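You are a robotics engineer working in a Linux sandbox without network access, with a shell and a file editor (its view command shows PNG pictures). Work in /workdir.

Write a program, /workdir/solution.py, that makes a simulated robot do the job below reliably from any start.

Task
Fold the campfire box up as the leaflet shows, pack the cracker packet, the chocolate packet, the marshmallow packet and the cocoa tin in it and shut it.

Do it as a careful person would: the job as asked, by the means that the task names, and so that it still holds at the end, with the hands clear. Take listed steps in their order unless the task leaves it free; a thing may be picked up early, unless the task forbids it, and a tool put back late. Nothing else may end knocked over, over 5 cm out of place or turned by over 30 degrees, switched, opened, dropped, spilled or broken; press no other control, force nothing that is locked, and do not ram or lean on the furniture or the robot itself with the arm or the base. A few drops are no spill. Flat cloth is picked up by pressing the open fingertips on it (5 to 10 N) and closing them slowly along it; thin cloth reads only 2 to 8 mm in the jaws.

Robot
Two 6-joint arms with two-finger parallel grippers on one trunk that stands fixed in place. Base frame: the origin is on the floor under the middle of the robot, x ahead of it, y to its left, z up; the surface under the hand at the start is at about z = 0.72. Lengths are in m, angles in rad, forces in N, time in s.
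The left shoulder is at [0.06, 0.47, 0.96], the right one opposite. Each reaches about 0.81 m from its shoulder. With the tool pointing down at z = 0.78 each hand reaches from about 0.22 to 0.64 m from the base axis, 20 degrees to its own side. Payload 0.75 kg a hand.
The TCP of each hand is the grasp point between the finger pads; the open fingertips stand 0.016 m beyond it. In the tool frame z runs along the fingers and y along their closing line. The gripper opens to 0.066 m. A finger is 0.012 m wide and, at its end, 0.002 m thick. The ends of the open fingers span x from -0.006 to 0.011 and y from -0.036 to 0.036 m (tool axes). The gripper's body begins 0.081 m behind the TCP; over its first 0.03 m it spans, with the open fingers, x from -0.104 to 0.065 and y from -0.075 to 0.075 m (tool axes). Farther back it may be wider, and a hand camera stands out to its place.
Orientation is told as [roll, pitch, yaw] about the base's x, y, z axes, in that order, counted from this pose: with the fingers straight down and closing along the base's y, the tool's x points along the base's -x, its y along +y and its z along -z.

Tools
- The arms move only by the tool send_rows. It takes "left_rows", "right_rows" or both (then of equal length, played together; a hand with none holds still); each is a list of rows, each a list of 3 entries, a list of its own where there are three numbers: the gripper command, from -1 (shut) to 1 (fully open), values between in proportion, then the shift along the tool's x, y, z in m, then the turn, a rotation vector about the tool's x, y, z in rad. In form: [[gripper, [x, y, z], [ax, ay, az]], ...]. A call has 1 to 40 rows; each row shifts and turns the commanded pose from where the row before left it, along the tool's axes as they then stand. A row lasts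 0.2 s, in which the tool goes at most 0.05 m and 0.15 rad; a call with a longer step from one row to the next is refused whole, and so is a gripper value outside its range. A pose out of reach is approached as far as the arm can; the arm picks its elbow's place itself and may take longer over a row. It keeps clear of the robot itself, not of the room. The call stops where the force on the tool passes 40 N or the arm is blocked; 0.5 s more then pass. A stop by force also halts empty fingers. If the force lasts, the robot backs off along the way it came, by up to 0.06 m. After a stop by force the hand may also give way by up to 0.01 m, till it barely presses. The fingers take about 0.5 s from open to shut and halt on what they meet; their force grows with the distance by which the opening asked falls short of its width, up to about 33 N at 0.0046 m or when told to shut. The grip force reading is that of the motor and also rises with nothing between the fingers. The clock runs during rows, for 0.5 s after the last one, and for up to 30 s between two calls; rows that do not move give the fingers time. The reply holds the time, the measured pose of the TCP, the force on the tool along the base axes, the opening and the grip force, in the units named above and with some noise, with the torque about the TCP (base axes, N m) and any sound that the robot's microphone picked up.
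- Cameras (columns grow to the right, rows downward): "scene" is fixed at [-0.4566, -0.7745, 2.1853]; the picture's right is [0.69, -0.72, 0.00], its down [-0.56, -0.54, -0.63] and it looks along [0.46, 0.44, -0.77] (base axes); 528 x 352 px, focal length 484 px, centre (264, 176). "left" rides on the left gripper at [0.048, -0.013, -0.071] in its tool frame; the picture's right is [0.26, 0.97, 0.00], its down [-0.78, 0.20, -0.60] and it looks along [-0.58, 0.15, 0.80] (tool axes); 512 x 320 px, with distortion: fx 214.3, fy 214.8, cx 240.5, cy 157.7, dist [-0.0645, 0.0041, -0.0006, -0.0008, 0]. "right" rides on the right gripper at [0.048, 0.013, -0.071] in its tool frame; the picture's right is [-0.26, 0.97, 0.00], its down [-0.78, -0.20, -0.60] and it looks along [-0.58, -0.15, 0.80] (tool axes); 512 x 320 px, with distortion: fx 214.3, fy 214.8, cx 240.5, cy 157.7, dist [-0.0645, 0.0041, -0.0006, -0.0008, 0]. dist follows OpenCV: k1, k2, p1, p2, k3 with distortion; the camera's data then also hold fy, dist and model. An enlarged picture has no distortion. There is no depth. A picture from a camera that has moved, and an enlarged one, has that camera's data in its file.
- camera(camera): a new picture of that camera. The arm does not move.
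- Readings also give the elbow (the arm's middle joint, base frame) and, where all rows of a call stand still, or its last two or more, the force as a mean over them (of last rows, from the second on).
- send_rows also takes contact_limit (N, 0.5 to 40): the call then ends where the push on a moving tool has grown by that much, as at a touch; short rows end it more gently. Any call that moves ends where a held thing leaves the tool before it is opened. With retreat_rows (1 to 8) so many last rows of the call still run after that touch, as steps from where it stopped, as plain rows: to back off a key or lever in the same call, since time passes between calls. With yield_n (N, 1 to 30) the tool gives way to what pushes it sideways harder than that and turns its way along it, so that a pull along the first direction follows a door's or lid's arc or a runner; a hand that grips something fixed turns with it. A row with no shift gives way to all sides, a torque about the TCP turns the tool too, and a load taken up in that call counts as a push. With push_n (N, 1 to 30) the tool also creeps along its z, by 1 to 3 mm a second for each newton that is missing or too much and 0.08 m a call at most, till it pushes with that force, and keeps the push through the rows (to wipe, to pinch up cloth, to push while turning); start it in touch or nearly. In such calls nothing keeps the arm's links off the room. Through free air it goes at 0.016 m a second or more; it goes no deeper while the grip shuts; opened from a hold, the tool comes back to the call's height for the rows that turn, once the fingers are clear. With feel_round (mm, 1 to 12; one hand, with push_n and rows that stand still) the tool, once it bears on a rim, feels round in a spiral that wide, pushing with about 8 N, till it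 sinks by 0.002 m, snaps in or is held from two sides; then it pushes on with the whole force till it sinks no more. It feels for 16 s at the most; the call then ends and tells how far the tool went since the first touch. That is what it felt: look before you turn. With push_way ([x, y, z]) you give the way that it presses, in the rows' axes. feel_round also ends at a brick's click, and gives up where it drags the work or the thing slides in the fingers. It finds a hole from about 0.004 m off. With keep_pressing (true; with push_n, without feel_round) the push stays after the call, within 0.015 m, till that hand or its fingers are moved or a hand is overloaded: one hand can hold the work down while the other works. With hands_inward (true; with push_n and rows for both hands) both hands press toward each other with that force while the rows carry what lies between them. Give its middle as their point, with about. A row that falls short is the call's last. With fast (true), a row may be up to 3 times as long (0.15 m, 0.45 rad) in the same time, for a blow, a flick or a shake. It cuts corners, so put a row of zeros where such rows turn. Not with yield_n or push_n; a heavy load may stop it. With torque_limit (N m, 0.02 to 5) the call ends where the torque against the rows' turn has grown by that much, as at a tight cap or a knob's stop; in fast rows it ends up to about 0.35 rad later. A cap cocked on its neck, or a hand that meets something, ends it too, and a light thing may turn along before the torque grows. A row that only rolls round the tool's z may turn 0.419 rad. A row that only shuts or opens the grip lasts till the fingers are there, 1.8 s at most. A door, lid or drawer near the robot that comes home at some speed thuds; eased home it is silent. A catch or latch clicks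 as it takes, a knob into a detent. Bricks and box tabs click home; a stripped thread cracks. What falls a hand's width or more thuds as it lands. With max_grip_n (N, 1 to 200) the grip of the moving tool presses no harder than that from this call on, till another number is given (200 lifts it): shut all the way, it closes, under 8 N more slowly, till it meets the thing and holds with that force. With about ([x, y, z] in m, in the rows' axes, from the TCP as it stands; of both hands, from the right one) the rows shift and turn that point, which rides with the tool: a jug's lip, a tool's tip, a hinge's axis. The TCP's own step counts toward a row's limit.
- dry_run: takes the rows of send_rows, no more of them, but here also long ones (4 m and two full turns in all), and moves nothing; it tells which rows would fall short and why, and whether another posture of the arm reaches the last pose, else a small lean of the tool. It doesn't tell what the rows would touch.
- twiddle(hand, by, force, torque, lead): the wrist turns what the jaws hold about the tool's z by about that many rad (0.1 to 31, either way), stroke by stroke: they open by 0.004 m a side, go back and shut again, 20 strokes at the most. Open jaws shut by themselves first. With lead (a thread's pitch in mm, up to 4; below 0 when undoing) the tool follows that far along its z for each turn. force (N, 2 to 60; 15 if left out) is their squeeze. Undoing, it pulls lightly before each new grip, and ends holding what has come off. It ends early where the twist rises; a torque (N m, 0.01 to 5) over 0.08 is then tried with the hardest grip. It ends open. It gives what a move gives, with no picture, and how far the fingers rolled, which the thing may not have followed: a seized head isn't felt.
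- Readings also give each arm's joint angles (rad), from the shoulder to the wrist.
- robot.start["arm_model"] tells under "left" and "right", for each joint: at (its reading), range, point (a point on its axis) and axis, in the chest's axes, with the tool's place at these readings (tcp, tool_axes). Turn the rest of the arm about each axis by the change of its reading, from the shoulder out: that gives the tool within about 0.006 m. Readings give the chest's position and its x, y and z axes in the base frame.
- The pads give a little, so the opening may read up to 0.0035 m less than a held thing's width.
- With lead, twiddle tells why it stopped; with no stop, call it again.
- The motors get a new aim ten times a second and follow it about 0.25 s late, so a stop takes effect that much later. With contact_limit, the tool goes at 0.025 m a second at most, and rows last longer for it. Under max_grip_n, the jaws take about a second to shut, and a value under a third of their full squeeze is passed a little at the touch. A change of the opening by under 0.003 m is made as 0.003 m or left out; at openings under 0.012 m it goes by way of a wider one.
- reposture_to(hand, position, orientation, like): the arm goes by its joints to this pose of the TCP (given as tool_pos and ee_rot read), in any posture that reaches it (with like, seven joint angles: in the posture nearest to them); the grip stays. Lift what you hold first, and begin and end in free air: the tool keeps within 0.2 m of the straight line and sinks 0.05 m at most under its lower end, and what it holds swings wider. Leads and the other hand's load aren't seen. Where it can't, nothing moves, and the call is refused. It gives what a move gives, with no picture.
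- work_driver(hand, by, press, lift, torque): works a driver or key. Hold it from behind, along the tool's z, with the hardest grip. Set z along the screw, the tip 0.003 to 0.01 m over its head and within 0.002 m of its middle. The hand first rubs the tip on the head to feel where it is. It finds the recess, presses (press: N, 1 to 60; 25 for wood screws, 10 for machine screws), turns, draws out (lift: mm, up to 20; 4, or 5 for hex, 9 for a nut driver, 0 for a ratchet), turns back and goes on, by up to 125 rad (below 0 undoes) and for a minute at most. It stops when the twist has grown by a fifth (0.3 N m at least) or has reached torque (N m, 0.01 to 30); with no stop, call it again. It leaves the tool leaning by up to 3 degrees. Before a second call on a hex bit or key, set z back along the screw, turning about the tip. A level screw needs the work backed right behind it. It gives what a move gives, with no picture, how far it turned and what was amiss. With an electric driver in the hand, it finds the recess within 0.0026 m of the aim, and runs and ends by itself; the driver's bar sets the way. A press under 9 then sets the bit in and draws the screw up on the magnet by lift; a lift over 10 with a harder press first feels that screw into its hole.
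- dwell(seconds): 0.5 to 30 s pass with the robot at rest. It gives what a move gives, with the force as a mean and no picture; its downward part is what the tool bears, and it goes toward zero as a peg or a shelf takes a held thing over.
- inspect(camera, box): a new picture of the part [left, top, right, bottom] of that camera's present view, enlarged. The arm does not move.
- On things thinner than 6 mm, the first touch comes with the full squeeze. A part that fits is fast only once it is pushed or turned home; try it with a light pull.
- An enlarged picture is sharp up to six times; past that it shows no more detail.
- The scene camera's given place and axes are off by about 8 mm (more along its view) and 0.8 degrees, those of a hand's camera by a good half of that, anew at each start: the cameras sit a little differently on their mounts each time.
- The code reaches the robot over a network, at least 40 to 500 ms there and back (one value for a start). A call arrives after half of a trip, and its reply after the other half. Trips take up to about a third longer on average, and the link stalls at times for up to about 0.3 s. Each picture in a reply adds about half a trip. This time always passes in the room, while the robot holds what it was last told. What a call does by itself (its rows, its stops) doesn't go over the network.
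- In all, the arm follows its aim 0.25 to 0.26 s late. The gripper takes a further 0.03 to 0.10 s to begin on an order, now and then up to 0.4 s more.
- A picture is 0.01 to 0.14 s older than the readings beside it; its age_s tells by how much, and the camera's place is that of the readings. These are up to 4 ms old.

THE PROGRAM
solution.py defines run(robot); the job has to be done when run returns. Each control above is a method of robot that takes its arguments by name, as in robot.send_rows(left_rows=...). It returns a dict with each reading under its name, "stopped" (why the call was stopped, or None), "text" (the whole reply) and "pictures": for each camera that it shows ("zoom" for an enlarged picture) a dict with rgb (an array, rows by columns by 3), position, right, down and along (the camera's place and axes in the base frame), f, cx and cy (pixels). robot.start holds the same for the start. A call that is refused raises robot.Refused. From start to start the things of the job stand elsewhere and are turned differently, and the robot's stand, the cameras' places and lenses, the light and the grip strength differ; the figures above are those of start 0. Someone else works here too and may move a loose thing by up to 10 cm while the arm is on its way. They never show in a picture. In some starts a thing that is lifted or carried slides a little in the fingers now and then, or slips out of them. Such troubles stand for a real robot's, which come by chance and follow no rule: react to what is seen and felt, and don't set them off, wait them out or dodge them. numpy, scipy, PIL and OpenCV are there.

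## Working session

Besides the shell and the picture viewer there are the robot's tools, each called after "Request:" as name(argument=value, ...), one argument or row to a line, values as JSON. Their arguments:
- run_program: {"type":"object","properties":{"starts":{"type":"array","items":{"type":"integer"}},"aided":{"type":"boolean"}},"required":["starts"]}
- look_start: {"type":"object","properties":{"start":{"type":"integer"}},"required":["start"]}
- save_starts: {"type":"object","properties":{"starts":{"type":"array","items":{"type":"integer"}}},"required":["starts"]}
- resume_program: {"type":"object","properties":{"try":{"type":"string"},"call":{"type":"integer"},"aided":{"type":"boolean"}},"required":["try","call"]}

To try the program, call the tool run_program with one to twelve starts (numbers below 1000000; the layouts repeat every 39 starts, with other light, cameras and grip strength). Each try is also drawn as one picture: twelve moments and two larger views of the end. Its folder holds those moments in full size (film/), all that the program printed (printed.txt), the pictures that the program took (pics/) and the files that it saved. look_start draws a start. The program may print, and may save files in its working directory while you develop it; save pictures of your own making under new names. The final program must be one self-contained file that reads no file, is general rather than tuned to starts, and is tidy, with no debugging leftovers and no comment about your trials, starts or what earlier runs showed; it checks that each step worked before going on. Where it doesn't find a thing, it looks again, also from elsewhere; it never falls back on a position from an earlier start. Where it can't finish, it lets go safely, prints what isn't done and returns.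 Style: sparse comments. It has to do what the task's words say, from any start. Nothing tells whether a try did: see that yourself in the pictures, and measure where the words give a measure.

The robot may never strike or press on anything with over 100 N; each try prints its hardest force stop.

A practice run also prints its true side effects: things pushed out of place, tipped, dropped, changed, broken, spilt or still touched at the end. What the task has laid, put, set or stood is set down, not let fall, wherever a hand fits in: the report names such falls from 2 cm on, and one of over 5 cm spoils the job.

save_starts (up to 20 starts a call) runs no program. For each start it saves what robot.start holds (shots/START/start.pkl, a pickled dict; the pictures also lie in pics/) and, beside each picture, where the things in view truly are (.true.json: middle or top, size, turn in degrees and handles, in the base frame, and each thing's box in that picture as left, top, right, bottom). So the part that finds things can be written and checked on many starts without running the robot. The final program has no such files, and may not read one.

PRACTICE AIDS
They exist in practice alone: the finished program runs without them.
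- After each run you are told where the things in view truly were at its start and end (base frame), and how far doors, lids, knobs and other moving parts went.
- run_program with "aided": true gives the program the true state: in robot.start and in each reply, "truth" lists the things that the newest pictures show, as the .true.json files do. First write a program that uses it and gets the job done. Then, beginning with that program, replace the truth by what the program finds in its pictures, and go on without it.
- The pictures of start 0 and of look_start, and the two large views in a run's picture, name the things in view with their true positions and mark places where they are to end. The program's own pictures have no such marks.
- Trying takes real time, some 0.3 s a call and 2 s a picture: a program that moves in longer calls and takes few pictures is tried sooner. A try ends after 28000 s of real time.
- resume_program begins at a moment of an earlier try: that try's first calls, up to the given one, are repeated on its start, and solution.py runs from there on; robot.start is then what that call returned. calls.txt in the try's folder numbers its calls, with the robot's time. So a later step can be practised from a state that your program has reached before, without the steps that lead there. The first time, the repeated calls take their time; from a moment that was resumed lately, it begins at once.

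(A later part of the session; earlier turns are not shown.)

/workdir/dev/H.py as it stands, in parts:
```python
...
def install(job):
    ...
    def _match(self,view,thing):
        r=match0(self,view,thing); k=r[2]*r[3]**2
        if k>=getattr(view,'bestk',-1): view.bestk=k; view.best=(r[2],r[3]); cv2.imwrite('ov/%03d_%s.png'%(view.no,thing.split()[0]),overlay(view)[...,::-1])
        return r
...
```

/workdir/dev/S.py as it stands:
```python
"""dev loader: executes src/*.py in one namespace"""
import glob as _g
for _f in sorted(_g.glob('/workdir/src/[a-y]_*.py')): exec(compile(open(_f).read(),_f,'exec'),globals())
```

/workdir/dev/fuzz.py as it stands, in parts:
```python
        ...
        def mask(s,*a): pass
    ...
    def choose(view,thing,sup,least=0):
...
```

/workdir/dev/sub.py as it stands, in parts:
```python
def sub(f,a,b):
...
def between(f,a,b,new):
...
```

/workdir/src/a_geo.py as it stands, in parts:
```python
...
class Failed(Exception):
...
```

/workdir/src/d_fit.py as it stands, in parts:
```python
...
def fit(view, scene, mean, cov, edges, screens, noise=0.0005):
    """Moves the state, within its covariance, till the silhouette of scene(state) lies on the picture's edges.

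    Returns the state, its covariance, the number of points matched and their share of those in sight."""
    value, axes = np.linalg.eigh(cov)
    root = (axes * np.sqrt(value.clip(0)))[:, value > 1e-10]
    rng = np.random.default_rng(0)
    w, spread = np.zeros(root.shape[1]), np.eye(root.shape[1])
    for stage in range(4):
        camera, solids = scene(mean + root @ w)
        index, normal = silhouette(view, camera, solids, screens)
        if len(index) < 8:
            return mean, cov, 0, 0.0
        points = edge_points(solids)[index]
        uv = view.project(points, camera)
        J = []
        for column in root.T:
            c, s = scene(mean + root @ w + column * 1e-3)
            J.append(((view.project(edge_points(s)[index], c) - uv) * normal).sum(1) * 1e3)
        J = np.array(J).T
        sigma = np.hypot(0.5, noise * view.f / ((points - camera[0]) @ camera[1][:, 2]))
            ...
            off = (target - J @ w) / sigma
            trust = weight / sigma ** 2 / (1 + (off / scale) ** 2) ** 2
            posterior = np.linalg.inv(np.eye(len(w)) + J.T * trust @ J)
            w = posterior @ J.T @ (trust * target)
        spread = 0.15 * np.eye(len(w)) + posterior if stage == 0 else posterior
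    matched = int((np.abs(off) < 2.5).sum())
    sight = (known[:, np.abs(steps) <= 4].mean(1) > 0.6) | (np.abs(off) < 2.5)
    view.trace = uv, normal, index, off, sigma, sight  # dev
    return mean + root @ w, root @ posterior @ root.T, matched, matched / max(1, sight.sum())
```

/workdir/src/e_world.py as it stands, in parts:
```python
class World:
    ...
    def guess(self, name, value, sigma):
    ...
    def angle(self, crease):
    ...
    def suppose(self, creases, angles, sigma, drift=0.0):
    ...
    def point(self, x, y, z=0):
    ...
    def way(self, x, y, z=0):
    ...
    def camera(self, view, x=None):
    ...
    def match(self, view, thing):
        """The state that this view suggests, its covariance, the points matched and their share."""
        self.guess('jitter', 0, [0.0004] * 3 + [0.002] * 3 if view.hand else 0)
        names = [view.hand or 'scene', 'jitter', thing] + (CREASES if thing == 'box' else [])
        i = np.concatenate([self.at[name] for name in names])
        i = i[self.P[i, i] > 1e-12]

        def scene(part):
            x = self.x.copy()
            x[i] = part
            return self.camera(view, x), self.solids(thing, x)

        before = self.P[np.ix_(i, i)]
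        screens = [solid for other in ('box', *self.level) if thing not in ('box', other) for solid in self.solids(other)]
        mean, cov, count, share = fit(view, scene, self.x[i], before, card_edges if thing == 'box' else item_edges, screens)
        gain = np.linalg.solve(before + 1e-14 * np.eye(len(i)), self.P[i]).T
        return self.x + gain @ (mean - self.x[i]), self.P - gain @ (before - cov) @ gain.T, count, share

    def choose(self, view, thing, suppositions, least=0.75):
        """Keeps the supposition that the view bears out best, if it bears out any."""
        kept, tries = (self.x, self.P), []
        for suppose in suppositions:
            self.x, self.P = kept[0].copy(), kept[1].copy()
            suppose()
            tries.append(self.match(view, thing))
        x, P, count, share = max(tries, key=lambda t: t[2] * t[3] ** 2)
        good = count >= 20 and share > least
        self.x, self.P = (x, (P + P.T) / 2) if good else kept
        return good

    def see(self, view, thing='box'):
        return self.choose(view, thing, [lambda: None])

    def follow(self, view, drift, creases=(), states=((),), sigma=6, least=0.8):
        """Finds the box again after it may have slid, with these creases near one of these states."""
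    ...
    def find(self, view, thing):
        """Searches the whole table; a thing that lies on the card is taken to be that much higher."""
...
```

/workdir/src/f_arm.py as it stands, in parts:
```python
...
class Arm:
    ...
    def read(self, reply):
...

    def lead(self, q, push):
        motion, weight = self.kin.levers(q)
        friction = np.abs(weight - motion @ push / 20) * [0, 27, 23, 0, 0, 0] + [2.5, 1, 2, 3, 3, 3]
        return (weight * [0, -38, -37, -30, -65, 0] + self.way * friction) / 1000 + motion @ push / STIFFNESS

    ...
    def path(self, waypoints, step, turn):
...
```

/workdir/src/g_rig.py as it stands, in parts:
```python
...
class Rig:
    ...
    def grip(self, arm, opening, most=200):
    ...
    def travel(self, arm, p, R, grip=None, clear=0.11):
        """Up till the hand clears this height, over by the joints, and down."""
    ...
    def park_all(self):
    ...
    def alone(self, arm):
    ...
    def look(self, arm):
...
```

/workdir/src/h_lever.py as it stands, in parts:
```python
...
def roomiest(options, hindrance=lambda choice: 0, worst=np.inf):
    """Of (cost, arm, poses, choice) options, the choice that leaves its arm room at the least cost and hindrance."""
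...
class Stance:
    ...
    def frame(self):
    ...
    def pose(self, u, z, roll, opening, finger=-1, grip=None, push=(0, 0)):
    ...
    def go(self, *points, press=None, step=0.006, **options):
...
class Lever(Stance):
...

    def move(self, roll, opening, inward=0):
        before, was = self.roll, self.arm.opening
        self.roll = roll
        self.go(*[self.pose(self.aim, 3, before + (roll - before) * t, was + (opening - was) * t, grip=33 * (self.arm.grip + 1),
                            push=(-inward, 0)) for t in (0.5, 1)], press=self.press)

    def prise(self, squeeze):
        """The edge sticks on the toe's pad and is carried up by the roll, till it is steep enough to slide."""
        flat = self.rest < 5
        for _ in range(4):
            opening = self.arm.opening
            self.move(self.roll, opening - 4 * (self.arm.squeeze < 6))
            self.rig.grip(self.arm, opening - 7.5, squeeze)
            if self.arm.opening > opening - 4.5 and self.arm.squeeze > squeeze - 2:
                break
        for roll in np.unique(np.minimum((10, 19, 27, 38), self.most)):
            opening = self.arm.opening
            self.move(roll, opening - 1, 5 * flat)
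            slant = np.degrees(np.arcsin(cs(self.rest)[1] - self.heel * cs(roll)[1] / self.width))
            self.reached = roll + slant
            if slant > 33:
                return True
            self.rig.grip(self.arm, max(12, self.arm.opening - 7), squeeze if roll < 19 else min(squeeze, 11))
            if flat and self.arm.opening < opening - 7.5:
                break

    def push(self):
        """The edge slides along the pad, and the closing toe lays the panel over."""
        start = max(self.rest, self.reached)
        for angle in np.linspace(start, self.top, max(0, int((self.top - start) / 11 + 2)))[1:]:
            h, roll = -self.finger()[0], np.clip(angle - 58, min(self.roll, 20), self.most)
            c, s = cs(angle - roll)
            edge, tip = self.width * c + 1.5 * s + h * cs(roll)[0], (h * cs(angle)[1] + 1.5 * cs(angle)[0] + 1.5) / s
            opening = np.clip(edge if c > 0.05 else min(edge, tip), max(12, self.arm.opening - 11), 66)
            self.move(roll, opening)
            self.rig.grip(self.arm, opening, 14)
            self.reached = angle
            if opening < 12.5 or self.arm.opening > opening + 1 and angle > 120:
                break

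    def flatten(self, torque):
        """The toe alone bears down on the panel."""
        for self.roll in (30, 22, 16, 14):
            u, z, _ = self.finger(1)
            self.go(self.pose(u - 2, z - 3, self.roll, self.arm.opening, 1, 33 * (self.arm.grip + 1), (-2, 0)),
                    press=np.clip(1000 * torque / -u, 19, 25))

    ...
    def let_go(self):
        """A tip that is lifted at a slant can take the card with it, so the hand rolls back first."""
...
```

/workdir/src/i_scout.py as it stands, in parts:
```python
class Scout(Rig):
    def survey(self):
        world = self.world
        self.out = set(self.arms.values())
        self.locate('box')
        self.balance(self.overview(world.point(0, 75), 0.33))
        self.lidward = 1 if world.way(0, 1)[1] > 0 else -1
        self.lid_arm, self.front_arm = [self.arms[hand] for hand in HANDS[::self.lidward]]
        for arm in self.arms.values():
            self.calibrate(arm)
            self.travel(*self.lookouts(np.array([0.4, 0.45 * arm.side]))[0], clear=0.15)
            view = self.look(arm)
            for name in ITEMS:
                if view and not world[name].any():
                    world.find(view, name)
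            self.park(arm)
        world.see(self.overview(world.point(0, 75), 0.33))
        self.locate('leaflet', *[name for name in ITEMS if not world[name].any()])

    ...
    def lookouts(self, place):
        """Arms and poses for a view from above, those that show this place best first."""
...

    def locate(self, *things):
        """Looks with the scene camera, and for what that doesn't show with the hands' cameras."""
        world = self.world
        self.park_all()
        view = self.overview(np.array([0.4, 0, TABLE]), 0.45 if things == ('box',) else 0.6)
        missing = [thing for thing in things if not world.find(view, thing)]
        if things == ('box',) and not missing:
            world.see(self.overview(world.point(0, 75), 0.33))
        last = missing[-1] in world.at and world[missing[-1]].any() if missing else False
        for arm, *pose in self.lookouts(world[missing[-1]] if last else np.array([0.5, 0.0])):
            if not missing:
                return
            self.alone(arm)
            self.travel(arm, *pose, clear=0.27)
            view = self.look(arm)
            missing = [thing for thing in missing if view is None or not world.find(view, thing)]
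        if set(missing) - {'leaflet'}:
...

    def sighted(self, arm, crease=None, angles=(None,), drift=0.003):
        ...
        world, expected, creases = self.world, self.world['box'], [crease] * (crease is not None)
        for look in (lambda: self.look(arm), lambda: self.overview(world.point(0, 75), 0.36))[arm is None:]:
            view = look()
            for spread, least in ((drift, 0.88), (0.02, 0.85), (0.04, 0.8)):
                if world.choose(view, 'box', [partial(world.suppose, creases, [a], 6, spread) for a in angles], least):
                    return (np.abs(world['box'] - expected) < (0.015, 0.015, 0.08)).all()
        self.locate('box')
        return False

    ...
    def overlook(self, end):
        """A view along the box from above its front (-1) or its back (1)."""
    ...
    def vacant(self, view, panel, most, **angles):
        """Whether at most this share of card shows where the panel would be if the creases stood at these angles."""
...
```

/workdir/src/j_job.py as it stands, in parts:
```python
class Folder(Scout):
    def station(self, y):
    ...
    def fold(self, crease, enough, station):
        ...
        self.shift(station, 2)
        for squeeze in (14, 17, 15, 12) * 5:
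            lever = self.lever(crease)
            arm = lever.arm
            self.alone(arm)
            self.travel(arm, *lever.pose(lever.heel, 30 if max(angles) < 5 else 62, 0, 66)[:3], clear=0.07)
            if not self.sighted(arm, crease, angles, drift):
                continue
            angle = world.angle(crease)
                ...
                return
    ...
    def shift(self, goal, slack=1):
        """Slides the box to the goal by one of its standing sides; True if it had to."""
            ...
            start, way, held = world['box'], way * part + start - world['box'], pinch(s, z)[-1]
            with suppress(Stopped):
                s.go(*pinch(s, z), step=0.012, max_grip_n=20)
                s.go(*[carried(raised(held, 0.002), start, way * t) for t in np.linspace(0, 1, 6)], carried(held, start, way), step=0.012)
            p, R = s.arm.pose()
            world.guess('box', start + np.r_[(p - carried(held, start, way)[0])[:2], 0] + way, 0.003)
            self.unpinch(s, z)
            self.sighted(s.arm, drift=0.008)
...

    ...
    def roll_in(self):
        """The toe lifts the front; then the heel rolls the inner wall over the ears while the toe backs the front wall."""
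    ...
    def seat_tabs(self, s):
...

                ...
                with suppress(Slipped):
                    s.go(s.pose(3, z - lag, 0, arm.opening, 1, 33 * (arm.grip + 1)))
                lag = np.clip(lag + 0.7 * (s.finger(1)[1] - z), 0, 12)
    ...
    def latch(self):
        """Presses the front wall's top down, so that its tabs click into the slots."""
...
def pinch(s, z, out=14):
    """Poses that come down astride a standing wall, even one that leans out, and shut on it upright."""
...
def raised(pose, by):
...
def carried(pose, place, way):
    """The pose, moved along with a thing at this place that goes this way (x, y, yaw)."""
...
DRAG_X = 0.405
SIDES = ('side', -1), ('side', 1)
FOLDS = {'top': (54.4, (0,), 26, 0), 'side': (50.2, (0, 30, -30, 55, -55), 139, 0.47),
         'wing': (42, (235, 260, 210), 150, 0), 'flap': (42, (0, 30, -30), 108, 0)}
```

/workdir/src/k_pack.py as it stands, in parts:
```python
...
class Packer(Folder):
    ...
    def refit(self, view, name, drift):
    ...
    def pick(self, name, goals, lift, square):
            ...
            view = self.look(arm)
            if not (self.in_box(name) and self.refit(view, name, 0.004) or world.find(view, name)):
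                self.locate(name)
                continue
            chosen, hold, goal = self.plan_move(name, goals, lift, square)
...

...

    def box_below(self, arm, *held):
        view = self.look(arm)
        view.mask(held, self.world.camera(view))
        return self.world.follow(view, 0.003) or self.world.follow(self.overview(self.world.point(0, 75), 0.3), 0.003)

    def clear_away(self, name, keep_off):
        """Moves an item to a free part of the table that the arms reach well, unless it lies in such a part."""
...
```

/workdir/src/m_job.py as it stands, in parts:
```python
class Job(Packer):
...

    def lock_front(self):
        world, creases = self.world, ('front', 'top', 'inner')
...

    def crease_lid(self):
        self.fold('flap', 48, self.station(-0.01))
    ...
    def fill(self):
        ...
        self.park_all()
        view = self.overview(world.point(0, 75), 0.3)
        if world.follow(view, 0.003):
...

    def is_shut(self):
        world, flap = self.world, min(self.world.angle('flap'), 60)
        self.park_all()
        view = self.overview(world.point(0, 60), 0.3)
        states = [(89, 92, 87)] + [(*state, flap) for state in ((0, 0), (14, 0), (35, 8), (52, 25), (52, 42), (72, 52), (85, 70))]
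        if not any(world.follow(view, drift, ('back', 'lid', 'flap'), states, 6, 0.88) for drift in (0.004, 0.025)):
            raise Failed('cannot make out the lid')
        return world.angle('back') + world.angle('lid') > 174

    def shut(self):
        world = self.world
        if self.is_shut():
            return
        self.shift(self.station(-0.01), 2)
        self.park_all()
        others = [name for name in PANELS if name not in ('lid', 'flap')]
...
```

```bash
cd /workdir && python - <<'EOF'
import sys; sys.path.insert(0,'dev')
from sub import *
# lever
sub('src/h_lever.py','''    def move(self, roll, opening, inward=0):
        before, was = self.roll, self.arm.opening
        self.roll = roll
        self.go(*[self.pose(self.aim, 3, before + (roll - before) * t, was + (opening - was) * t, grip=33 * (self.arm.grip + 1),
                            push=(-inward, 0)) for t in (0.5, 1)], press=self.press)
''','''    def move(self, roll, opening):
        before, was = self.roll, self.arm.opening
        self.roll = roll
        self.go(*[self.pose(self.aim, 3, before + (roll - before) * t, was + (opening - was) * t, grip=self.arm.asked())
                  for t in (0.5, 1)], press=self.press)
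''')
sub('src/h_lever.py','self.move(roll, opening - 1, 5 * flat)','self.move(roll, opening - 1)')
sub('src/h_lever.py','''            self.move(roll, opening)
            self.rig.grip(self.arm, opening, 14)
            self.reached = angle
''','''            self.move(roll, min(opening, self.arm.opening))
            try:
                self.rig.grip(self.arm, min(opening, self.arm.asked()), 14)
            except Slipped:
                if angle < 120:
                    raise
                break
            self.reached = angle
''')
sub('src/h_lever.py',"self.arm.opening, 1, 33 * (self.arm.grip + 1), (-2, 0))","self.arm.opening, 1, self.arm.asked(), (-2, 0))")
sub('src/j_job.py',"arm.opening, 1, 33 * (arm.grip + 1)))","arm.opening, 1, arm.asked()))")
sub('src/f_arm.py','''    def lead(self, q, push):''','''    def asked(self):
        return 33 * (self.grip + 1)

    def lead(self, q, push):''')
sub('src/j_job.py','(14, 17, 15, 12) * 5','(12, 14, 10, 16) * 5')
# shift
sub('src/j_job.py','''            with suppress(Stopped):
                s.go(*pinch(s, z), step=0.012, max_grip_n=20)
                s.go(*[carried(raised(held, 0.002), start, way * t) for t in np.linspace(0, 1, 6)], carried(held, start, way), step=0.012)
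            p, R = s.arm.pose()
            world.guess('box', start + np.r_[(p - carried(held, start, way)[0])[:2], 0] + way, 0.003)
''','''            # A leaning side springs back on release and shoves the box inward.
            far = way + s.frame()[1] * 0.0007 * z * max(0, np.tan(rad(90 - world.angle(('side', s.way[0])))))
            with suppress(Stopped):
                s.go(*pinch(s, z), step=0.012, max_grip_n=20)
                s.go(*[carried(raised(held, 0.002), start, far * t) for t in np.linspace(0, 1, 6)], carried(held, start, far), step=0.012)
            world.guess('box', start + np.r_[(s.arm.pose()[0] - carried(held, start, far)[0])[:2], 0] + way, 0.006)
''')
# fit / world
sub('src/d_fit.py','the number of points matched and their share of those in sight.','the number of points matched and the number in sight.')
sub('src/d_fit.py','return mean, cov, 0, 0.0','return mean, cov, 0, 1')
sub('src/d_fit.py','matched, matched / max(1, sight.sum())','matched, max(1, sight.sum())')
sub('src/e_world.py','the points matched and their share."""','the points matched and those in sight."""')
sub('src/e_world.py','mean, cov, count, share = fit(','mean, cov, count, sight = fit(')
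sub('src/e_world.py','@ gain.T, count, share','@ gain.T, count, sight')
sub('src/e_world.py','''        x, P, count, share = max(tries, key=lambda t: t[2] * t[3] ** 2)
        good = count >= 20 and share > least
''','''        x, P, count, sight = max(tries, key=lambda t: t[2] ** 3 / t[3] ** 2)
        good = count >= 20 and count > least * sight
''')
sub('src/e_world.py','''    def see(self, view, thing='box'):''','''    def refutes(self, view):
        """Whether the view shows that the box is not where it is thought to be."""
        kept = self.P.copy()
        self.suppose((), (), 0, 0.004)
        count, sight = self.match(view, 'box')[2:]
        self.P = kept
        print('NOTE refutes', count, sight)  # dev
        return sight >= 20 and count < 0.7 * sight

    def see(self, view, thing='box'):''')
sub('dev/H.py','''r=match0(self,view,thing); k=r[2]*r[3]**2
        if k>=getattr(view,'bestk',-1): view.bestk=k; view.best=(r[2],r[3]);''','''r=match0(self,view,thing); k=r[2]**3/r[3]**2
        if k>=getattr(view,'bestk',-1): view.bestk=k; view.best=(r[2],r[2]/r[3]);''')
# scout
sub('src/i_scout.py','''            self.travel(*self.lookouts(np.array([0.4, 0.45 * arm.side]))[0], clear=0.15)
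            view = self.look(arm)
''','''            view = self.look_from(*self.lookouts(np.array([0.4, 0.45 * arm.side]))[0], clear=0.15)
''')
sub('src/i_scout.py','''    def locate(self, *things):''','''    def look_from(self, arm, *pose, clear=0.27):
        self.alone(arm)
        self.travel(arm, *pose, clear=clear)
        return self.look(arm)

    def whole_box(self):
        return self.overview(self.world.point(0, 75), 0.33)

    def locate(self, *things):''')
sub('src/i_scout.py','''        for arm, *pose in self.lookouts(world[missing[-1]] if last else np.array([0.5, 0.0])):
            if not missing:
                return
            self.alone(arm)
            self.travel(arm, *pose, clear=0.27)
            view = self.look(arm)
''','''        for lookout in self.lookouts(world[missing[-1]] if last else np.array([0.5, 0.0])):
            if not missing:
                return
            view = self.look_from(*lookout)
''')
sub('src/i_scout.py','''        self.alone(arm)
        self.travel(arm, *roomiest([(abs(lean) / 500, arm, [pose], pose) for lean, pose in poses]), clear=0.12)
        return self.look(arm)
''','''        return self.look_from(arm, *roomiest([(abs(lean) / 500, arm, [pose], pose) for lean, pose in poses]), clear=0.12)
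''')
s=open('src/i_scout.py').read()
s=s.replace("self.overview(world.point(0, 75), 0.33)","self.whole_box()").replace("lambda: self.overview(world.point(0, 75), 0.36)","self.whole_box")
open('src/i_scout.py','w').write(s)
sub('src/i_scout.py','''for a in angles], least):
''','''for a in angles], least):
                    if view.hand and spread > 0.01 and world.refutes(self.whole_box()):
                        break
''')
# pack
sub('src/k_pack.py','or world.find(view, name)):\n                self.locate(name)\n                continue','or world.find(view, name) or self.refit(view, name, 0.006)):\n                self.locate(name)\n                continue')
between('src/k_pack.py','    def box_below','    def clear_away','''    def box_below(self, arm, *held):
        world, view, overview = self.world, self.look(arm), self.whole_box()
        view.mask(held, world.camera(view))
        return not world.refutes(overview) and (world.follow(view, 0.003) or world.follow(overview, 0.003))

''')
# job
between('src/m_job.py','    def lock_front','    def crease_lid','''    def front_stands(self):
        world, view = self.world, self.overlook(-1)
        standing, sprung = (90, 82, 98), [(3, 5, 8), (37, 3, 11), (52, 25, 25), (52, 50, 35), (52, 35, 60)]
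        world.choose(self.whole_box(), 'box', [partial(world.suppose, FRONT, state, 7, drift)
                                               for state in (standing, *sprung) for drift in (0.004, 0.02)])
        world.suppose(FRONT, standing, 2)
        if self.vacant(view, 'front', 0.65, front=50):
            return True
        if not world.follow(view, 0.005, FRONT, sprung, 7):
            world.suppose(FRONT, (52, 40, 50), 12)
        return False

    def lock_front(self):
        for _ in range(4):
            if not (self.clicks and self.world.angle('front') > 80):
                self.shift(self.station(-0.01), 2)
                try:
                    self.roll_in()
                except Stopped:
                    self.let_go()
            if self.front_stands():
                self.latch()
                if self.clicks:
                    return self.world.suppose(FRONT, (90, 90, 89), 0)
                self.front_stands()
        raise Failed('the tabs do not click home')

''')
sub('src/m_job.py',"view = self.overview(world.point(0, 75), 0.3)","view = self.whole_box()")
between('src/m_job.py','    def is_shut','    def shut','''    def is_shut(self):
        world, flap = self.world, min(self.world.angle('flap'), 60)
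        states = [(89, 92, 87)] + [(*state, flap) for state in ((0, 0), (14, 0), (35, 8), (52, 25), (52, 42), (72, 52), (85, 70))]
        seen = lambda view: any(world.follow(view, drift, LID, states, 6, 0.88) for drift in (0.004, 0.025))
        fold = lambda: world.angle('back') + world.angle('lid')
        self.park_all()
        sure = seen(self.whole_box())
        if not sure or fold() > 150:
            sure |= seen(self.look_from(*self.lookouts(world.point(0, -150))[0]))
            self.park_all()
        if not sure:
            raise Failed('cannot make out the lid')
        return fold() > 174

''')
sub('src/j_job.py',"SIDES = ('side', -1), ('side', 1)\n","SIDES, FRONT, LID = (('side', -1), ('side', 1)), ('front', 'top', 'inner'), ('back', 'lid', 'flap')\n")
EOF
sed -n 1,20p src/i_scout.py; cat dev/fuzz.py | head -60
```

```text
class Scout(Rig):
    def survey(self):
        world = self.world
        self.out = set(self.arms.values())
        self.locate('box')
        self.balance(self.whole_box())
        self.lidward = 1 if world.way(0, 1)[1] > 0 else -1
        self.lid_arm, self.front_arm = [self.arms[hand] for hand in HANDS[::self.lidward]]
        for arm in self.arms.values():
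            self.calibrate(arm)
            view = self.look_from(*self.lookouts(np.array([0.4, 0.45 * arm.side]))[0], clear=0.15)
            for name in ITEMS:
                if view and not world[name].any():
                    world.find(view, name)
            self.park(arm)
        world.see(self.whole_box())
        self.locate('leaflet', *[name for name in ITEMS if not world[name].any()])

    def calibrate(self, arm):
        """Views of the blank from several attitudes tell the errors of the arm and its camera."""
"""runs the whole job without physics, with random outcomes, to catch Python errors and planning dead ends"""
import sys,traceback,collections; sys.path.insert(0,'/workdir/dev')
from mock import *
import S
def trial(n,seed,p):
    rng=np.random.default_rng(seed); j=mock(n); w=j.world; calls=[0]; bad=lambda k=1:rng.random()<p*k
    class V:
        hand=None
        def mask(s,*a): pass
    class R:
        class Refused(Exception): pass
        def dwell(s,**k): return None
    j.robot=R(); j.take=lambda r:None; j.look=lambda arm:V(); j.overview=lambda *a:V(); w.camera=lambda *a:None
    def send(arms,rows,options):
        calls[0]+=1; fn=[f.name for f in traceback.extract_stack(limit=8)]
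        for arm in arms:
            arm.q=arm.aim.copy(); arm.opening=33*(arm.grip+1); arm.force=-arm.push+rng.normal(0,2,3); arm.torque=rng.normal(0,.5,3); arm.squeeze=rng.uniform(0,20)
            if 'pick' in fn and arm.grip<-.9: arm.opening=held[0]
        if 'latch' in fn and not bad(3): j.clicks+=1
        if bad(.3):
            for arm in arms: arm.sync(arm.q.copy())
            j.unsure|=set(arms); raise (Slipped if rng.random()<.5 else Stopped)('x')
    j.send=send; j.reset=lambda arm:j.unsure.discard(arm); held=[0]; pick0=j.pick
    def pick(name,*a): held[0]=1000*ITEMS[name].width; return pick0(name,*a)
    j.pick=pick; state={}
    def choose(view,thing,sup,least=0):
        if bad(3): return False
        fn=[f.name for f in traceback.extract_stack(limit=8)]; k=0
        if 'is_shut' in fn: k=0 if state.get('tucked') and not bad(10) else rng.integers(1,len(sup)) if state.get('tucked') or bad(5) else 1
        elif bad(5): k=rng.integers(len(sup))
        sup[k]()
        if 'fold' in fn and 'sighted' in fn:
            for c in CREASES:
                if kind_of(c) in('side','wing','flap','top') and 1<w.angle(c)<85 and w.sigma(c)[0]>.09: w.expect(c,w.angle(c)+9,1)
        if bad(): w.x[w.at[thing]]+=rng.normal(0,[.01,.01,.04])
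        return True
    w.choose=choose; w.find=lambda v,t:not bad(3); j.vacant=lambda *a,**k:not bad(10); j.balance=lambda *a:None
    t0=j.tuck_flap
    def tuck_flap(s): state['tucked']=1; t0(s)
    j.tuck_flap=tuck_flap; o='%d/%d '%(n,seed)
    for name,step in STEPS.items():
        try: trouble=j.attempt(step)
        except Exception: print(o,name); traceback.print_exc(); return
        if trouble: o+='GAVE UP %s %r'%(step.__name__,trouble); break
    print(o,calls[0],'calls',flush=True)
for n in eval(sys.argv[1]): trial(n,n+int(sys.argv[3]) if len(sys.argv)>3 else n,float(sys.argv[2]))
```

```bash
cd /workdir && sed -i 's/w.choose=choose; /w.choose=choose; w.refutes=lambda v:bad(3); /' dev/fuzz.py && time python dev/fuzz.py "[0,3]" 0.03 2>&1 | grep -v "^NOTE trouble" | tail -20
```

```text
0/0  759 calls
3/3  868 calls
real	0m45.423s
user	0m44.451s
sys	0m0.208s
```

```bash
cd /workdir && python dev/build.py dev
```

```text
(no output)
```

Request:
run_program(
  starts=[10,26,28,29,30,31,32,33,34,35,36,37],
  aided=true,
)

```text
start 10: the program ran to its end; ended at 2524 s after 1229 calls; force stops 0; side effects: none; picture: runs/090_start10/film.png
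truly, at the start (base frame, m): campfire box middle [0.377, -0.041, 0.721], turned -5.0 degrees; cracker packet middle [0.684, -0.338, 0.734], turned 48.0 degrees; campfire box inside top [0.378, -0.039, 0.723], turned -5.0 degrees; chocolate packet middle [0.376, -0.333, 0.729], turned 48.0 degrees; marshmallow packet middle [0.522, 0.396, 0.734], turned 176.0 degrees; cocoa tin middle [0.31, 0.348, 0.734], turned -38.0 degrees; campfire box inner wall middle [0.362, -0.208, 0.721], turned to -0.0 degrees (shut 90.0, open 0.0); campfire box wall top middle [0.364, -0.18, 0.721], turned to -0.0 degrees (shut 90.0, open 0.0); campfire box front wall middle [0.367, -0.152, 0.721], turned to -0.0 degrees (shut 90.0, open 0.0); campfire box right front ear middle [0.483, -0.164, 0.721], turned to -0.0 degrees (shut 90.0, open 0.0); campfire box left lid wing middle [0.292, 0.19, 0.721], turned to 0.0 degrees (shut 90.0, open 0.0); campfire box left back ear middle [0.272, 0.081, 0.721], turned to 0.0 degrees (shut 90.0, open 0.0); campfire box back wall middle [0.388, 0.07, 0.721], turned to -0.0 degrees (shut 90.0, open 0.0); campfire box lid middle [0.398, 0.176, 0.721], turned to 0.0 degrees (shut 90.0, open 0.0); campfire box right side middle [0.494, -0.052, 0.721], turned to 0.0 degrees (shut 90.0, open 0.0); campfire box left side middle [0.261, -0.03, 0.721], turned to 0.0 degrees (shut 90.0, open 0.0)
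truly, at the end (base frame, m): campfire box middle [0.403, -0.012, 0.721], turned -2.0 degrees; cracker packet middle [0.375, 0.025, 0.737], turned -2.0 degrees; campfire box inside top [0.403, -0.01, 0.723], turned -2.0 degrees; chocolate packet middle [0.434, -0.042, 0.732], turned -1.0 degrees; cocoa tin middle [0.459, 0.021, 0.737], turned -10.0 degrees; campfire box left lid wing middle [0.316, -0.005, 0.749], turned to 89.8 degrees (shut 90.0, open 0.0); campfire box left side middle [0.312, -0.009, 0.747], turned to 89.5 degrees (shut 90.0, open 0.0); campfire box back wall middle [0.406, 0.076, 0.747], turned to 87.6 degrees (shut 90.0, open 0.0); campfire box lid middle [0.404, -0.005, 0.769], turned to 94.4 degrees (shut 90.0, open 0.0)
truly, parts that move: campfire box inner wall turns from 90 (shut) to 0 (open) degrees: -0 at the start, -0 to 109.2 on the way, 88.4 at the end; campfire box wall top turns from 90 (shut) to 0 (open) degrees: -0 at the start, -0.1 to 98.3 on the way, 90.8 at the end; campfire box front wall turns from 90 (shut) to 0 (open) degrees: -0 at the start, -0 to 90.6 on the way, 89.4 at the end; campfire box right front ear turns from 90 (shut) to 0 (open) degrees: -0 at the start, -31.7 to 172 on the way, 89.6 at the end; campfire box left lid wing turns from 90 (shut) to 0 (open) degrees: 0 at the start, 0 to 151.7 on the way, 89.8 at the end; campfire box left back ear turns from 90 (shut) to 0 (open) degrees: 0 at the start, -56.3 to 158.7 on the way, 89.5 at the end; campfire box back wall turns from 90 (shut) to 0 (open) degrees: -0 at the start, -0.8 to 90.5 on the way, 87.6 at the end; campfire box lid turns from 90 (shut) to 0 (open) degrees: 0 at the start, 0 to 94.4 on the way, 94.4 at the end

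start 26: the program ran to its end; ended at 2137 s after 1086 calls; force stops 0; side effects: none; picture: runs/090_start26/film.png
truly, at the start (base frame, m): campfire box middle [0.47, 0.027, 0.721], turned 0.0 degrees; cracker packet middle [0.597, -0.326, 0.734], turned 37.0 degrees; campfire box inside top [0.47, 0.028, 0.723], turned 0.0 degrees; chocolate packet middle [0.24, -0.205, 0.729], turned -84.0 degrees; marshmallow packet middle [0.556, 0.467, 0.734], turned 87.0 degrees; cocoa tin middle [0.257, 0.416, 0.734], turned -74.0 degrees; campfire box left front ear middle [0.354, -0.087, 0.721], turned to -0.0 degrees (shut 90.0, open 0.0); campfire box left side middle [0.353, 0.026, 0.721], turned to 0.0 degrees (shut 90.0, open 0.0); campfire box front wall middle [0.471, -0.085, 0.721], turned to -0.0 degrees (shut 90.0, open 0.0); campfire box wall top middle [0.471, -0.114, 0.721], turned to -0.0 degrees (shut 90.0, open 0.0); campfire box inner wall middle [0.471, -0.141, 0.721], turned to -0.0 degrees (shut 90.0, open 0.0); campfire box left lid wing middle [0.362, 0.247, 0.721], turned to 0.0 degrees (shut 90.0, open 0.0); campfire box lid middle [0.468, 0.245, 0.721], turned to 0.0 degrees (shut 90.0, open 0.0); campfire box lid flap middle [0.468, 0.347, 0.721], turned to 0.0 degrees (shut 90.0, open 0.0); campfire box left back ear middle [0.353, 0.137, 0.721], turned to 0.0 degrees (shut 90.0, open 0.0); campfire box back wall middle [0.469, 0.138, 0.721], turned to -0.0 degrees (shut 90.0, open 0.0)
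truly, at the end (base frame, m): campfire box middle [0.399, -0.011, 0.721], turned 1.0 degrees; cracker packet middle [0.373, 0.025, 0.737], turned 2.0 degrees; campfire box inside top [0.399, -0.01, 0.723], turned 1.0 degrees; chocolate packet middle [0.43, -0.039, 0.732], turned -180.0 degrees; cocoa tin middle [0.453, 0.024, 0.737], turned 167.0 degrees; long log middle [0.294, -0.89, 0.729], turned 0.0 degrees; campfire box left lid wing middle [0.312, -0.008, 0.751], turned to 91.5 degrees (shut 90.0, open 0.0); campfire box left side middle [0.307, -0.012, 0.747], turned to 89.7 degrees (shut 90.0, open 0.0); campfire box back wall middle [0.398, 0.076, 0.747], turned to 87.5 degrees (shut 90.0, open 0.0); short log middle [0.475, -0.89, 0.729], turned 0.0 degrees; long log middle [0.294, -0.941, 0.729], turned 0.0 degrees; campfire box lid middle [0.399, -0.004, 0.77], turned to 93.4 degrees (shut 90.0, open 0.0)
truly, parts that move: campfire box left front ear turns from 90 (shut) to 0 (open) degrees: -0 at the start, -27.8 to 163.9 on the way, 89.6 at the end; campfire box left side turns from 90 (shut) to 0 (open) degrees: 0 at the start, 0 to 148.2 on the way, 89.7 at the end; campfire box front wall turns from 90 (shut) to 0 (open) degrees: -0 at the start, -0.1 to 90.6 on the way, 89.5 at the end; campfire box wall top turns from 90 (shut) to 0 (open) degrees: -0 at the start, -0 to 98.2 on the way, 93.9 at the end; campfire box inner wall turns from 90 (shut) to 0 (open) degrees: -0 at the start, -0 to 109.2 on the way, 85.3 at the end; campfire box left lid wing turns from 90 (shut) to 0 (open) degrees: 0 at the start, 0 to 154 on the way, 91.5 at the end; campfire box lid turns from 90 (shut) to 0 (open) degrees: 0 at the start, -0.1 to 93.4 on the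 way, 93.4 at the end; campfire box lid flap turns from 90 (shut) to 0 (open) degrees: 0 at the start, 0 to 110.2 on the way, 86.3 at the end

start 28: the program ran to its end; ended at 3017 s after 1491 calls; force stops 0; side effects: none; picture: runs/090_start28/film.png
truly, at the start (base frame, m): campfire box middle [0.407, -0.024, 0.721], turned 11.0 degrees; cracker packet middle [0.575, -0.434, 0.734], turned 157.0 degrees; campfire box inside top [0.406, -0.023, 0.723], turned 11.0 degrees; chocolate packet middle [0.339, -0.39, 0.729], turned -95.0 degrees; marshmallow packet middle [0.377, 0.411, 0.734], turned -23.0 degrees; cocoa tin middle [0.564, 0.265, 0.734], turned 177.0 degrees; campfire box left front ear middle [0.314, -0.157, 0.721], turned to -0.0 degrees (shut 90.0, open 0.0); campfire box wall top middle [0.434, -0.162, 0.721], turned to -0.0 degrees (shut 90.0, open 0.0); campfire box inner wall middle [0.44, -0.189, 0.721], turned to -0.0 degrees (shut 90.0, open 0.0); campfire box front wall middle [0.429, -0.134, 0.721], turned to -0.0 degrees (shut 90.0, open 0.0); campfire box lid middle [0.364, 0.19, 0.721], turned to 0.0 degrees (shut 90.0, open 0.0); campfire box left lid wing middle [0.259, 0.172, 0.721], turned to 0.0 degrees (shut 90.0, open 0.0); campfire box back wall middle [0.385, 0.085, 0.721], turned to -0.0 degrees (shut 90.0, open 0.0); campfire box left back ear middle [0.271, 0.062, 0.721], turned to 0.0 degrees (shut 90.0, open 0.0); campfire box left side middle [0.292, -0.047, 0.721], turned to 0.0 degrees (shut 90.0, open 0.0); campfire box lid flap middle [0.344, 0.29, 0.721], turned to 0.0 degrees (shut 90.0, open 0.0)
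truly, at the end (base frame, m): campfire box middle [0.399, -0.011, 0.721], turned 0.0 degrees; cracker packet middle [0.374, 0.025, 0.737], turned -180.0 degrees; campfire box inside top [0.399, -0.009, 0.723], turned 0.0 degrees; chocolate packet middle [0.43, -0.038, 0.732], turned 179.0 degrees; cocoa tin middle [0.452, 0.025, 0.737], turned 146.0 degrees; scrap tray middle [0.39, 0.94, 0.731], turned 0.0 degrees
truly, parts that move: campfire box left front ear turns from 90 (shut) to 0 (open) degrees: -0 at the start, -34.7 to 164.5 on the way, 89.6 at the end; campfire box wall top turns from 90 (shut) to 0 (open) degrees: -0 at the start, -0.1 to 98.1 on the way, 89.9 at the end; campfire box inner wall turns from 90 (shut) to 0 (open) degrees: -0 at the start, -0.1 to 110.3 on the way, 89.3 at the end; campfire box front wall turns from 90 (shut) to 0 (open) degrees: -0 at the start, -0.1 to 90.5 on the way, 89.4 at the end; campfire box lid turns from 90 (shut) to 0 (open) degrees: 0 at the start, -0.1 to 92.6 on the way, 92.6 at the end; campfire box left lid wing turns from 90 (shut) to 0 (open) degrees: 0 at the start, 0 to 146.6 on the way, 88.9 at the end; campfire box back wall turns from 90 (shut) to 0 (open) degrees: -0 at the start, -0.9 to 90.5 on the way, 87.5 at the end; campfire box left back ear turns from 90 (shut) to 0 (open) degrees: 0 at the start, -35.2 to 163.3 on the way, 89.4 at the end

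start 29: the program ran to its end; ended at 2385 s after 1177 calls; force stops 2, the hardest at 40 N; side effects: none; picture: runs/090_start29/film.png
truly, at the start (base frame, m): campfire box middle [0.349, -0.07, 0.721], turned 4.0 degrees; cracker packet middle [0.568, -0.438, 0.734], turned 55.0 degrees; campfire box inside top [0.349, -0.069, 0.723], turned 4.0 degrees; chocolate packet middle [0.428, -0.421, 0.729], turned -138.0 degrees; marshmallow packet middle [0.535, 0.354, 0.734], turned -93.0 degrees; cocoa tin middle [0.452, 0.369, 0.734], turned 167.0 degrees; campfire box inner wall middle [0.361, -0.238, 0.721], turned to -0.0 degrees (shut 90.0, open 0.0); campfire box right front ear middle [0.473, -0.175, 0.721], turned to -0.0 degrees (shut 90.0, open 0.0); campfire box wall top middle [0.359, -0.21, 0.721], turned to -0.0 degrees (shut 90.0, open 0.0); campfire box front wall middle [0.357, -0.182, 0.721], turned to -0.0 degrees (shut 90.0, open 0.0); campfire box back wall middle [0.341, 0.041, 0.721], turned to -0.0 degrees (shut 90.0, open 0.0); campfire box lid middle [0.334, 0.147, 0.721], turned to 0.0 degrees (shut 90.0, open 0.0); campfire box right back ear middle [0.458, 0.048, 0.721], turned to 0.0 degrees (shut 90.0, open 0.0); campfire box right lid wing middle [0.44, 0.158, 0.721], turned to 0.0 degrees (shut 90.0, open 0.0); campfire box left back ear middle [0.225, 0.033, 0.721], turned to 0.0 degrees (shut 90.0, open 0.0); campfire box left lid wing middle [0.228, 0.143, 0.721], turned to 0.0 degrees (shut 90.0, open 0.0)
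truly, at the end (base frame, m): campfire box middle [0.409, -0.027, 0.722], turned 0.0 degrees; cracker packet middle [0.568, -0.438, 0.734], turned 55.0 degrees; campfire box inside top [0.409, -0.025, 0.723], turned 0.0 degrees; chocolate packet middle [0.428, -0.421, 0.729], turned -138.0 degrees; marshmallow packet middle [0.403, 0.441, 0.734], turned -140.0 degrees; cocoa tin middle [0.465, 0.515, 0.734], turned 168.0 degrees; campfire box left front ear middle [0.346, -0.112, 0.748], turned to 85.7 degrees (shut 90.0, open 0.0); campfire box lid flap middle [0.41, 0.293, 0.722], turned to 0.0 degrees (shut 90.0, open 0.0); campfire box left side middle [0.317, -0.027, 0.747], turned to 87.9 degrees (shut 90.0, open 0.0); campfire box inner wall middle [0.409, -0.121, 0.775], turned to 76.1 degrees (shut 90.0, open 0.0); campfire box wall top middle [0.409, -0.145, 0.765], turned to 33.9 degrees (shut 90.0, open 0.0); campfire box front wall middle [0.409, -0.129, 0.741], turned to 52.1 degrees (shut 90.0, open 0.0); scrap tray middle [0.39, 0.94, 0.731], turned 0.0 degrees; campfire box left lid wing middle [0.303, 0.195, 0.722], turned to 0.1 degrees (shut 90.0, open 0.0); campfire box left back ear middle [0.345, 0.06, 0.748], turned to 83.0 degrees (shut 90.0, open 0.0)
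truly, parts that move: campfire box inner wall turns from 90 (shut) to 0 (open) degrees: -0 at the start, -0.2 to 128 on the way, 76.1 at the end; campfire box right front ear turns from 90 (shut) to 0 (open) degrees: -0 at the start, -39.6 to 172 on the way, 89.6 at the end; campfire box wall top turns from 90 (shut) to 0 (open) degrees: -0 at the start, -0 to 60.2 on the way, 33.9 at the end; campfire box front wall turns from 90 (shut) to 0 (open) degrees: -0 at the start, -0.1 to 90.6 on the way, 52.1 at the end; campfire box back wall turns from 90 (shut) to 0 (open) degrees: -0 at the start, -0.8 to 1.5 on the way, -0 at the end; campfire box lid turns from 90 (shut) to 0 (open) degrees: 0 at the start, 0 to 0.2 on the way, 0 at the end; campfire box right back ear turns from 90 (shut) to 0 (open) degrees: 0 at the start, -40.1 to 172 on the way, 88.5 at the end; campfire box right lid wing turns from 90 (shut) to 0 (open) degrees: 0 at the start, 0 to 0 on the way, 0 at the end

start 30: the program ran to its end; ended at 1966 s after 1043 calls; force stops 0; side effects: none; picture: runs/090_start30/film.png
truly, at the start (base frame, m): campfire box middle [0.411, -0.002, 0.721], turned -18.0 degrees; cracker packet middle [0.57, -0.334, 0.734], turned 85.0 degrees; campfire box inside top [0.412, -0.001, 0.723], turned -18.0 degrees; chocolate packet middle [0.46, -0.254, 0.729], turned -14.0 degrees; marshmallow packet middle [0.614, 0.424, 0.734], turned 104.0 degrees; cocoa tin middle [0.505, 0.407, 0.734], turned 106.0 degrees; campfire box left lid wing middle [0.378, 0.241, 0.721], turned to 0.0 degrees (shut 90.0, open 0.0); campfire box left back ear middle [0.335, 0.139, 0.721], turned to 0.0 degrees (shut 90.0, open 0.0); campfire box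 lid middle [0.478, 0.205, 0.721], turned to 0.0 degrees (shut 90.0, open 0.0); campfire box back wall middle [0.446, 0.104, 0.721], turned to -0.0 degrees (shut 90.0, open 0.0); campfire box inner wall middle [0.36, -0.162, 0.721], turned to -0.0 degrees (shut 90.0, open 0.0); campfire box wall top middle [0.368, -0.136, 0.721], turned to -0.0 degrees (shut 90.0, open 0.0); campfire box lid flap middle [0.51, 0.302, 0.721], turned to 0.0 degrees (shut 90.0, open 0.0); campfire box front wall middle [0.377, -0.109, 0.721], turned to -0.0 degrees (shut 90.0, open 0.0); campfire box left front ear middle [0.266, -0.074, 0.721], turned to -0.0 degrees (shut 90.0, open 0.0); campfire box left side middle [0.3, 0.034, 0.721], turned to 0.0 degrees (shut 90.0, open 0.0)
truly, at the end (base frame, m): campfire box middle [0.413, -0.026, 0.721], turned -2.0 degrees; cracker packet middle [0.386, 0.011, 0.737], turned -1.0 degrees; campfire box inside top [0.413, -0.024, 0.723], turned -2.0 degrees; chocolate packet middle [0.445, -0.052, 0.732], turned -2.0 degrees; marshmallow packet middle [0.365, -0.058, 0.737], turned 179.0 degrees; cocoa tin middle [0.466, 0.007, 0.737], turned 135.0 degrees; campfire box left side middle [0.321, -0.023, 0.747], turned to 89.7 degrees (shut 90.0, open 0.0); campfire box left lid wing middle [0.327, -0.019, 0.75], turned to 92.1 degrees (shut 90.0, open 0.0); campfire box wall top middle [0.41, -0.109, 0.772], turned to 90.1 degrees (shut 90.0, open 0.0); campfire box front wall middle [0.41, -0.112, 0.747], turned to 89.4 degrees (shut 90.0, open 0.0); campfire box inner wall middle [0.41, -0.105, 0.747], turned to 89.0 degrees (shut 90.0, open 0.0); campfire box lid flap middle [0.41, -0.101, 0.748], turned to 86.2 degrees (shut 90.0,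 open 0.0); campfire box lid middle [0.413, -0.019, 0.77], turned to 93.5 degrees (shut 90.0, open 0.0); campfire box left back ear middle [0.352, 0.06, 0.747], turned to 89.4 degrees (shut 90.0, open 0.0)
truly, parts that move: campfire box left lid wing turns from 90 (shut) to 0 (open) degrees: 0 at the start, 0 to 155 on the way, 92.1 at the end; campfire box left back ear turns from 90 (shut) to 0 (open) degrees: 0 at the start, -27.8 to 169.5 on the way, 89.4 at the end; campfire box lid turns from 90 (shut) to 0 (open) degrees: 0 at the start, -1.3 to 93.5 on the way, 93.5 at the end; campfire box back wall turns from 90 (shut) to 0 (open) degrees: -0 at the start, -0.9 to 90.5 on the way, 87.6 at the end; campfire box inner wall turns from 90 (shut) to 0 (open) degrees: -0 at the start, -0.2 to 108.9 on the way, 89 at the end; campfire box wall top turns from 90 (shut) to 0 (open) degrees: -0 at the start, -0 to 98.1 on the way, 90.1 at the end; campfire box lid flap turns from 90 (shut) to 0 (open) degrees: 0 at the start, 0 to 112.4 on the way, 86.2 at the end; campfire box front wall turns from 90 (shut) to 0 (open) degrees: -0 at the start, -0.1 to 91.6 on the way, 89.4 at the end

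start 31: the program ran to its end; ended at 1984 s after 963 calls; force stops 0; side effects: none; picture: runs/090_start31/film.png
truly, at the start (base frame, m): campfire box middle [0.438, -0.042, 0.721], turned -2.0 degrees; cracker packet middle [0.518, -0.384, 0.734], turned 53.0 degrees; campfire box inside top [0.438, -0.041, 0.723], turned -2.0 degrees; chocolate packet middle [0.635, -0.235, 0.729], turned -137.0 degrees; marshmallow packet middle [0.554, 0.365, 0.734], turned 39.0 degrees; cocoa tin middle [0.39, 0.437, 0.734], turned 151.0 degrees; campfire box left lid wing middle [0.341, 0.183, 0.721], turned to 0.0 degrees (shut 90.0, open 0.0); campfire box lid middle [0.447, 0.176, 0.721], turned to 0.0 degrees (shut 90.0, open 0.0); campfire box back wall middle [0.443, 0.069, 0.721], turned to -0.0 degrees (shut 90.0, open 0.0); campfire box left back ear middle [0.326, 0.074, 0.721], turned to 0.0 degrees (shut 90.0, open 0.0); campfire box wall top middle [0.432, -0.183, 0.721], turned to -0.0 degrees (shut 90.0, open 0.0); campfire box front wall middle [0.433, -0.154, 0.721], turned to -0.0 degrees (shut 90.0, open 0.0); campfire box left front ear middle [0.317, -0.15, 0.721], turned to -0.0 degrees (shut 90.0, open 0.0); campfire box inner wall middle [0.431, -0.21, 0.721], turned to -0.0 degrees (shut 90.0, open 0.0); campfire box lid flap middle [0.452, 0.277, 0.721], turned to 0.0 degrees (shut 90.0, open 0.0); campfire box right lid wing middle [0.554, 0.174, 0.721], turned to 0.0 degrees (shut 90.0, open 0.0)
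truly, at the end (base frame, m): campfire box middle [0.405, -0.016, 0.721], turned -2.0 degrees; cracker packet middle [0.382, 0.023, 0.737], turned 2.0 degrees; campfire box inside top [0.405, -0.014, 0.723], turned -2.0 degrees; chocolate packet middle [0.436, -0.045, 0.732], turned 179.0 degrees; cocoa tin middle [0.458, 0.017, 0.737], turned 122.0 degrees; long log middle [0.344, -0.89, 0.729], turned 0.0 degrees; long log middle [0.344, -0.941, 0.729], turned 0.0 degrees; short log middle [0.525, -0.89, 0.729], turned 0.0 degrees
truly, parts that move: campfire box left lid wing turns from 90 (shut) to 0 (open) degrees: 0 at the start, 0 to 157.6 on the way, 92.8 at the end; campfire box lid turns from 90 (shut) to 0 (open) degrees: 0 at the start, -1.2 to 93.1 on the way, 93.1 at the end; campfire box back wall turns from 90 (shut) to 0 (open) degrees: -0 at the start, -0.6 to 90.5 on the way, 87.5 at the end; campfire box left back ear turns from 90 (shut) to 0 (open) degrees: 0 at the start, -42 to 168.8 on the way, 89.5 at the end; campfire box wall top turns from 90 (shut) to 0 (open) degrees: -0 at the start, -0 to 98.6 on the way, 89.9 at the end; campfire box front wall turns from 90 (shut) to 0 (open) degrees: -0 at the start, -0 to 90.6 on the way, 89.4 at the end; campfire box left front ear turns from 90 (shut) to 0 (open) degrees: -0 at the start, -41.5 to 161 on the way, 89.6 at the end; campfire box inner wall turns from 90 (shut) to 0 (open) degrees: -0 at the start, -0.1 to 110.1 on the way, 89.3 at the end

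start 32: the program ran to its end; ended at 2560 s after 1143 calls; force stops 1, the hardest at 40 N; side effects: none; picture: runs/090_start32/film.png
truly, at the start (base frame, m): campfire box middle [0.399, -0.117, 0.721], turned 19.0 degrees; cracker packet middle [0.446, -0.521, 0.734], turned 142.0 degrees; campfire box inside top [0.399, -0.116, 0.723], turned 19.0 degrees; chocolate packet middle [0.325, -0.388, 0.729], turned -27.0 degrees; marshmallow packet middle [0.597, 0.213, 0.734], turned 1.0 degrees; cocoa tin middle [0.369, 0.43, 0.734], turned 36.0 degrees; campfire box front wall middle [0.435, -0.223, 0.721], turned to -0.0 degrees (shut 90.0, open 0.0); campfire box wall top middle [0.444, -0.25, 0.721], turned to -0.0 degrees (shut 90.0, open 0.0); campfire box inner wall middle [0.452, -0.277, 0.721], turned to -0.0 degrees (shut 90.0, open 0.0); campfire box left front ear middle [0.324, -0.261, 0.721], turned to -0.0 degrees (shut 90.0, open 0.0); campfire box right front ear middle [0.545, -0.187, 0.721], turned to -0.0 degrees (shut 90.0, open 0.0); campfire box left side middle [0.288, -0.154, 0.721], turned to 0.0 degrees (shut 90.0, open 0.0); campfire box lid middle [0.33, 0.09, 0.721], turned to 0.0 degrees (shut 90.0, open 0.0); campfire box right side middle [0.51, -0.08, 0.721], turned to 0.0 degrees (shut 90.0, open 0.0); campfire box lid flap middle [0.297, 0.186, 0.721], turned to 0.0 degrees (shut 90.0, open 0.0); campfire box right lid wing middle [0.43, 0.127, 0.721], turned to 0.0 degrees (shut 90.0, open 0.0)
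truly, at the end (base frame, m): campfire box middle [0.403, -0.014, 0.721], turned -2.0 degrees; cracker packet middle [0.38, 0.024, 0.737], turned 178.0 degrees; campfire box inside top [0.403, -0.013, 0.723], turned -2.0 degrees; chocolate packet middle [0.432, -0.044, 0.732], turned -2.0 degrees; cocoa tin middle [0.459, 0.018, 0.737], turned -27.0 degrees; campfire box left side middle [0.312, -0.011, 0.747], turned to 89.9 degrees (shut 90.0, open 0.0); campfire box wall top middle [0.4, -0.098, 0.771], turned to 92.6 degrees (shut 90.0, open 0.0); campfire box front wall middle [0.4, -0.101, 0.747], turned to 89.4 degrees (shut 90.0, open 0.0); campfire box inner wall middle [0.401, -0.094, 0.747], turned to 86.5 degrees (shut 90.0, open 0.0); campfire box lid flap middle [0.401, -0.09, 0.748], turned to 86.3 degrees (shut 90.0, open 0.0); scrap tray middle [0.34, 0.94, 0.731], turned 0.0 degrees; campfire box lid middle [0.403, -0.007, 0.77], turned to 93.4 degrees (shut 90.0, open 0.0)
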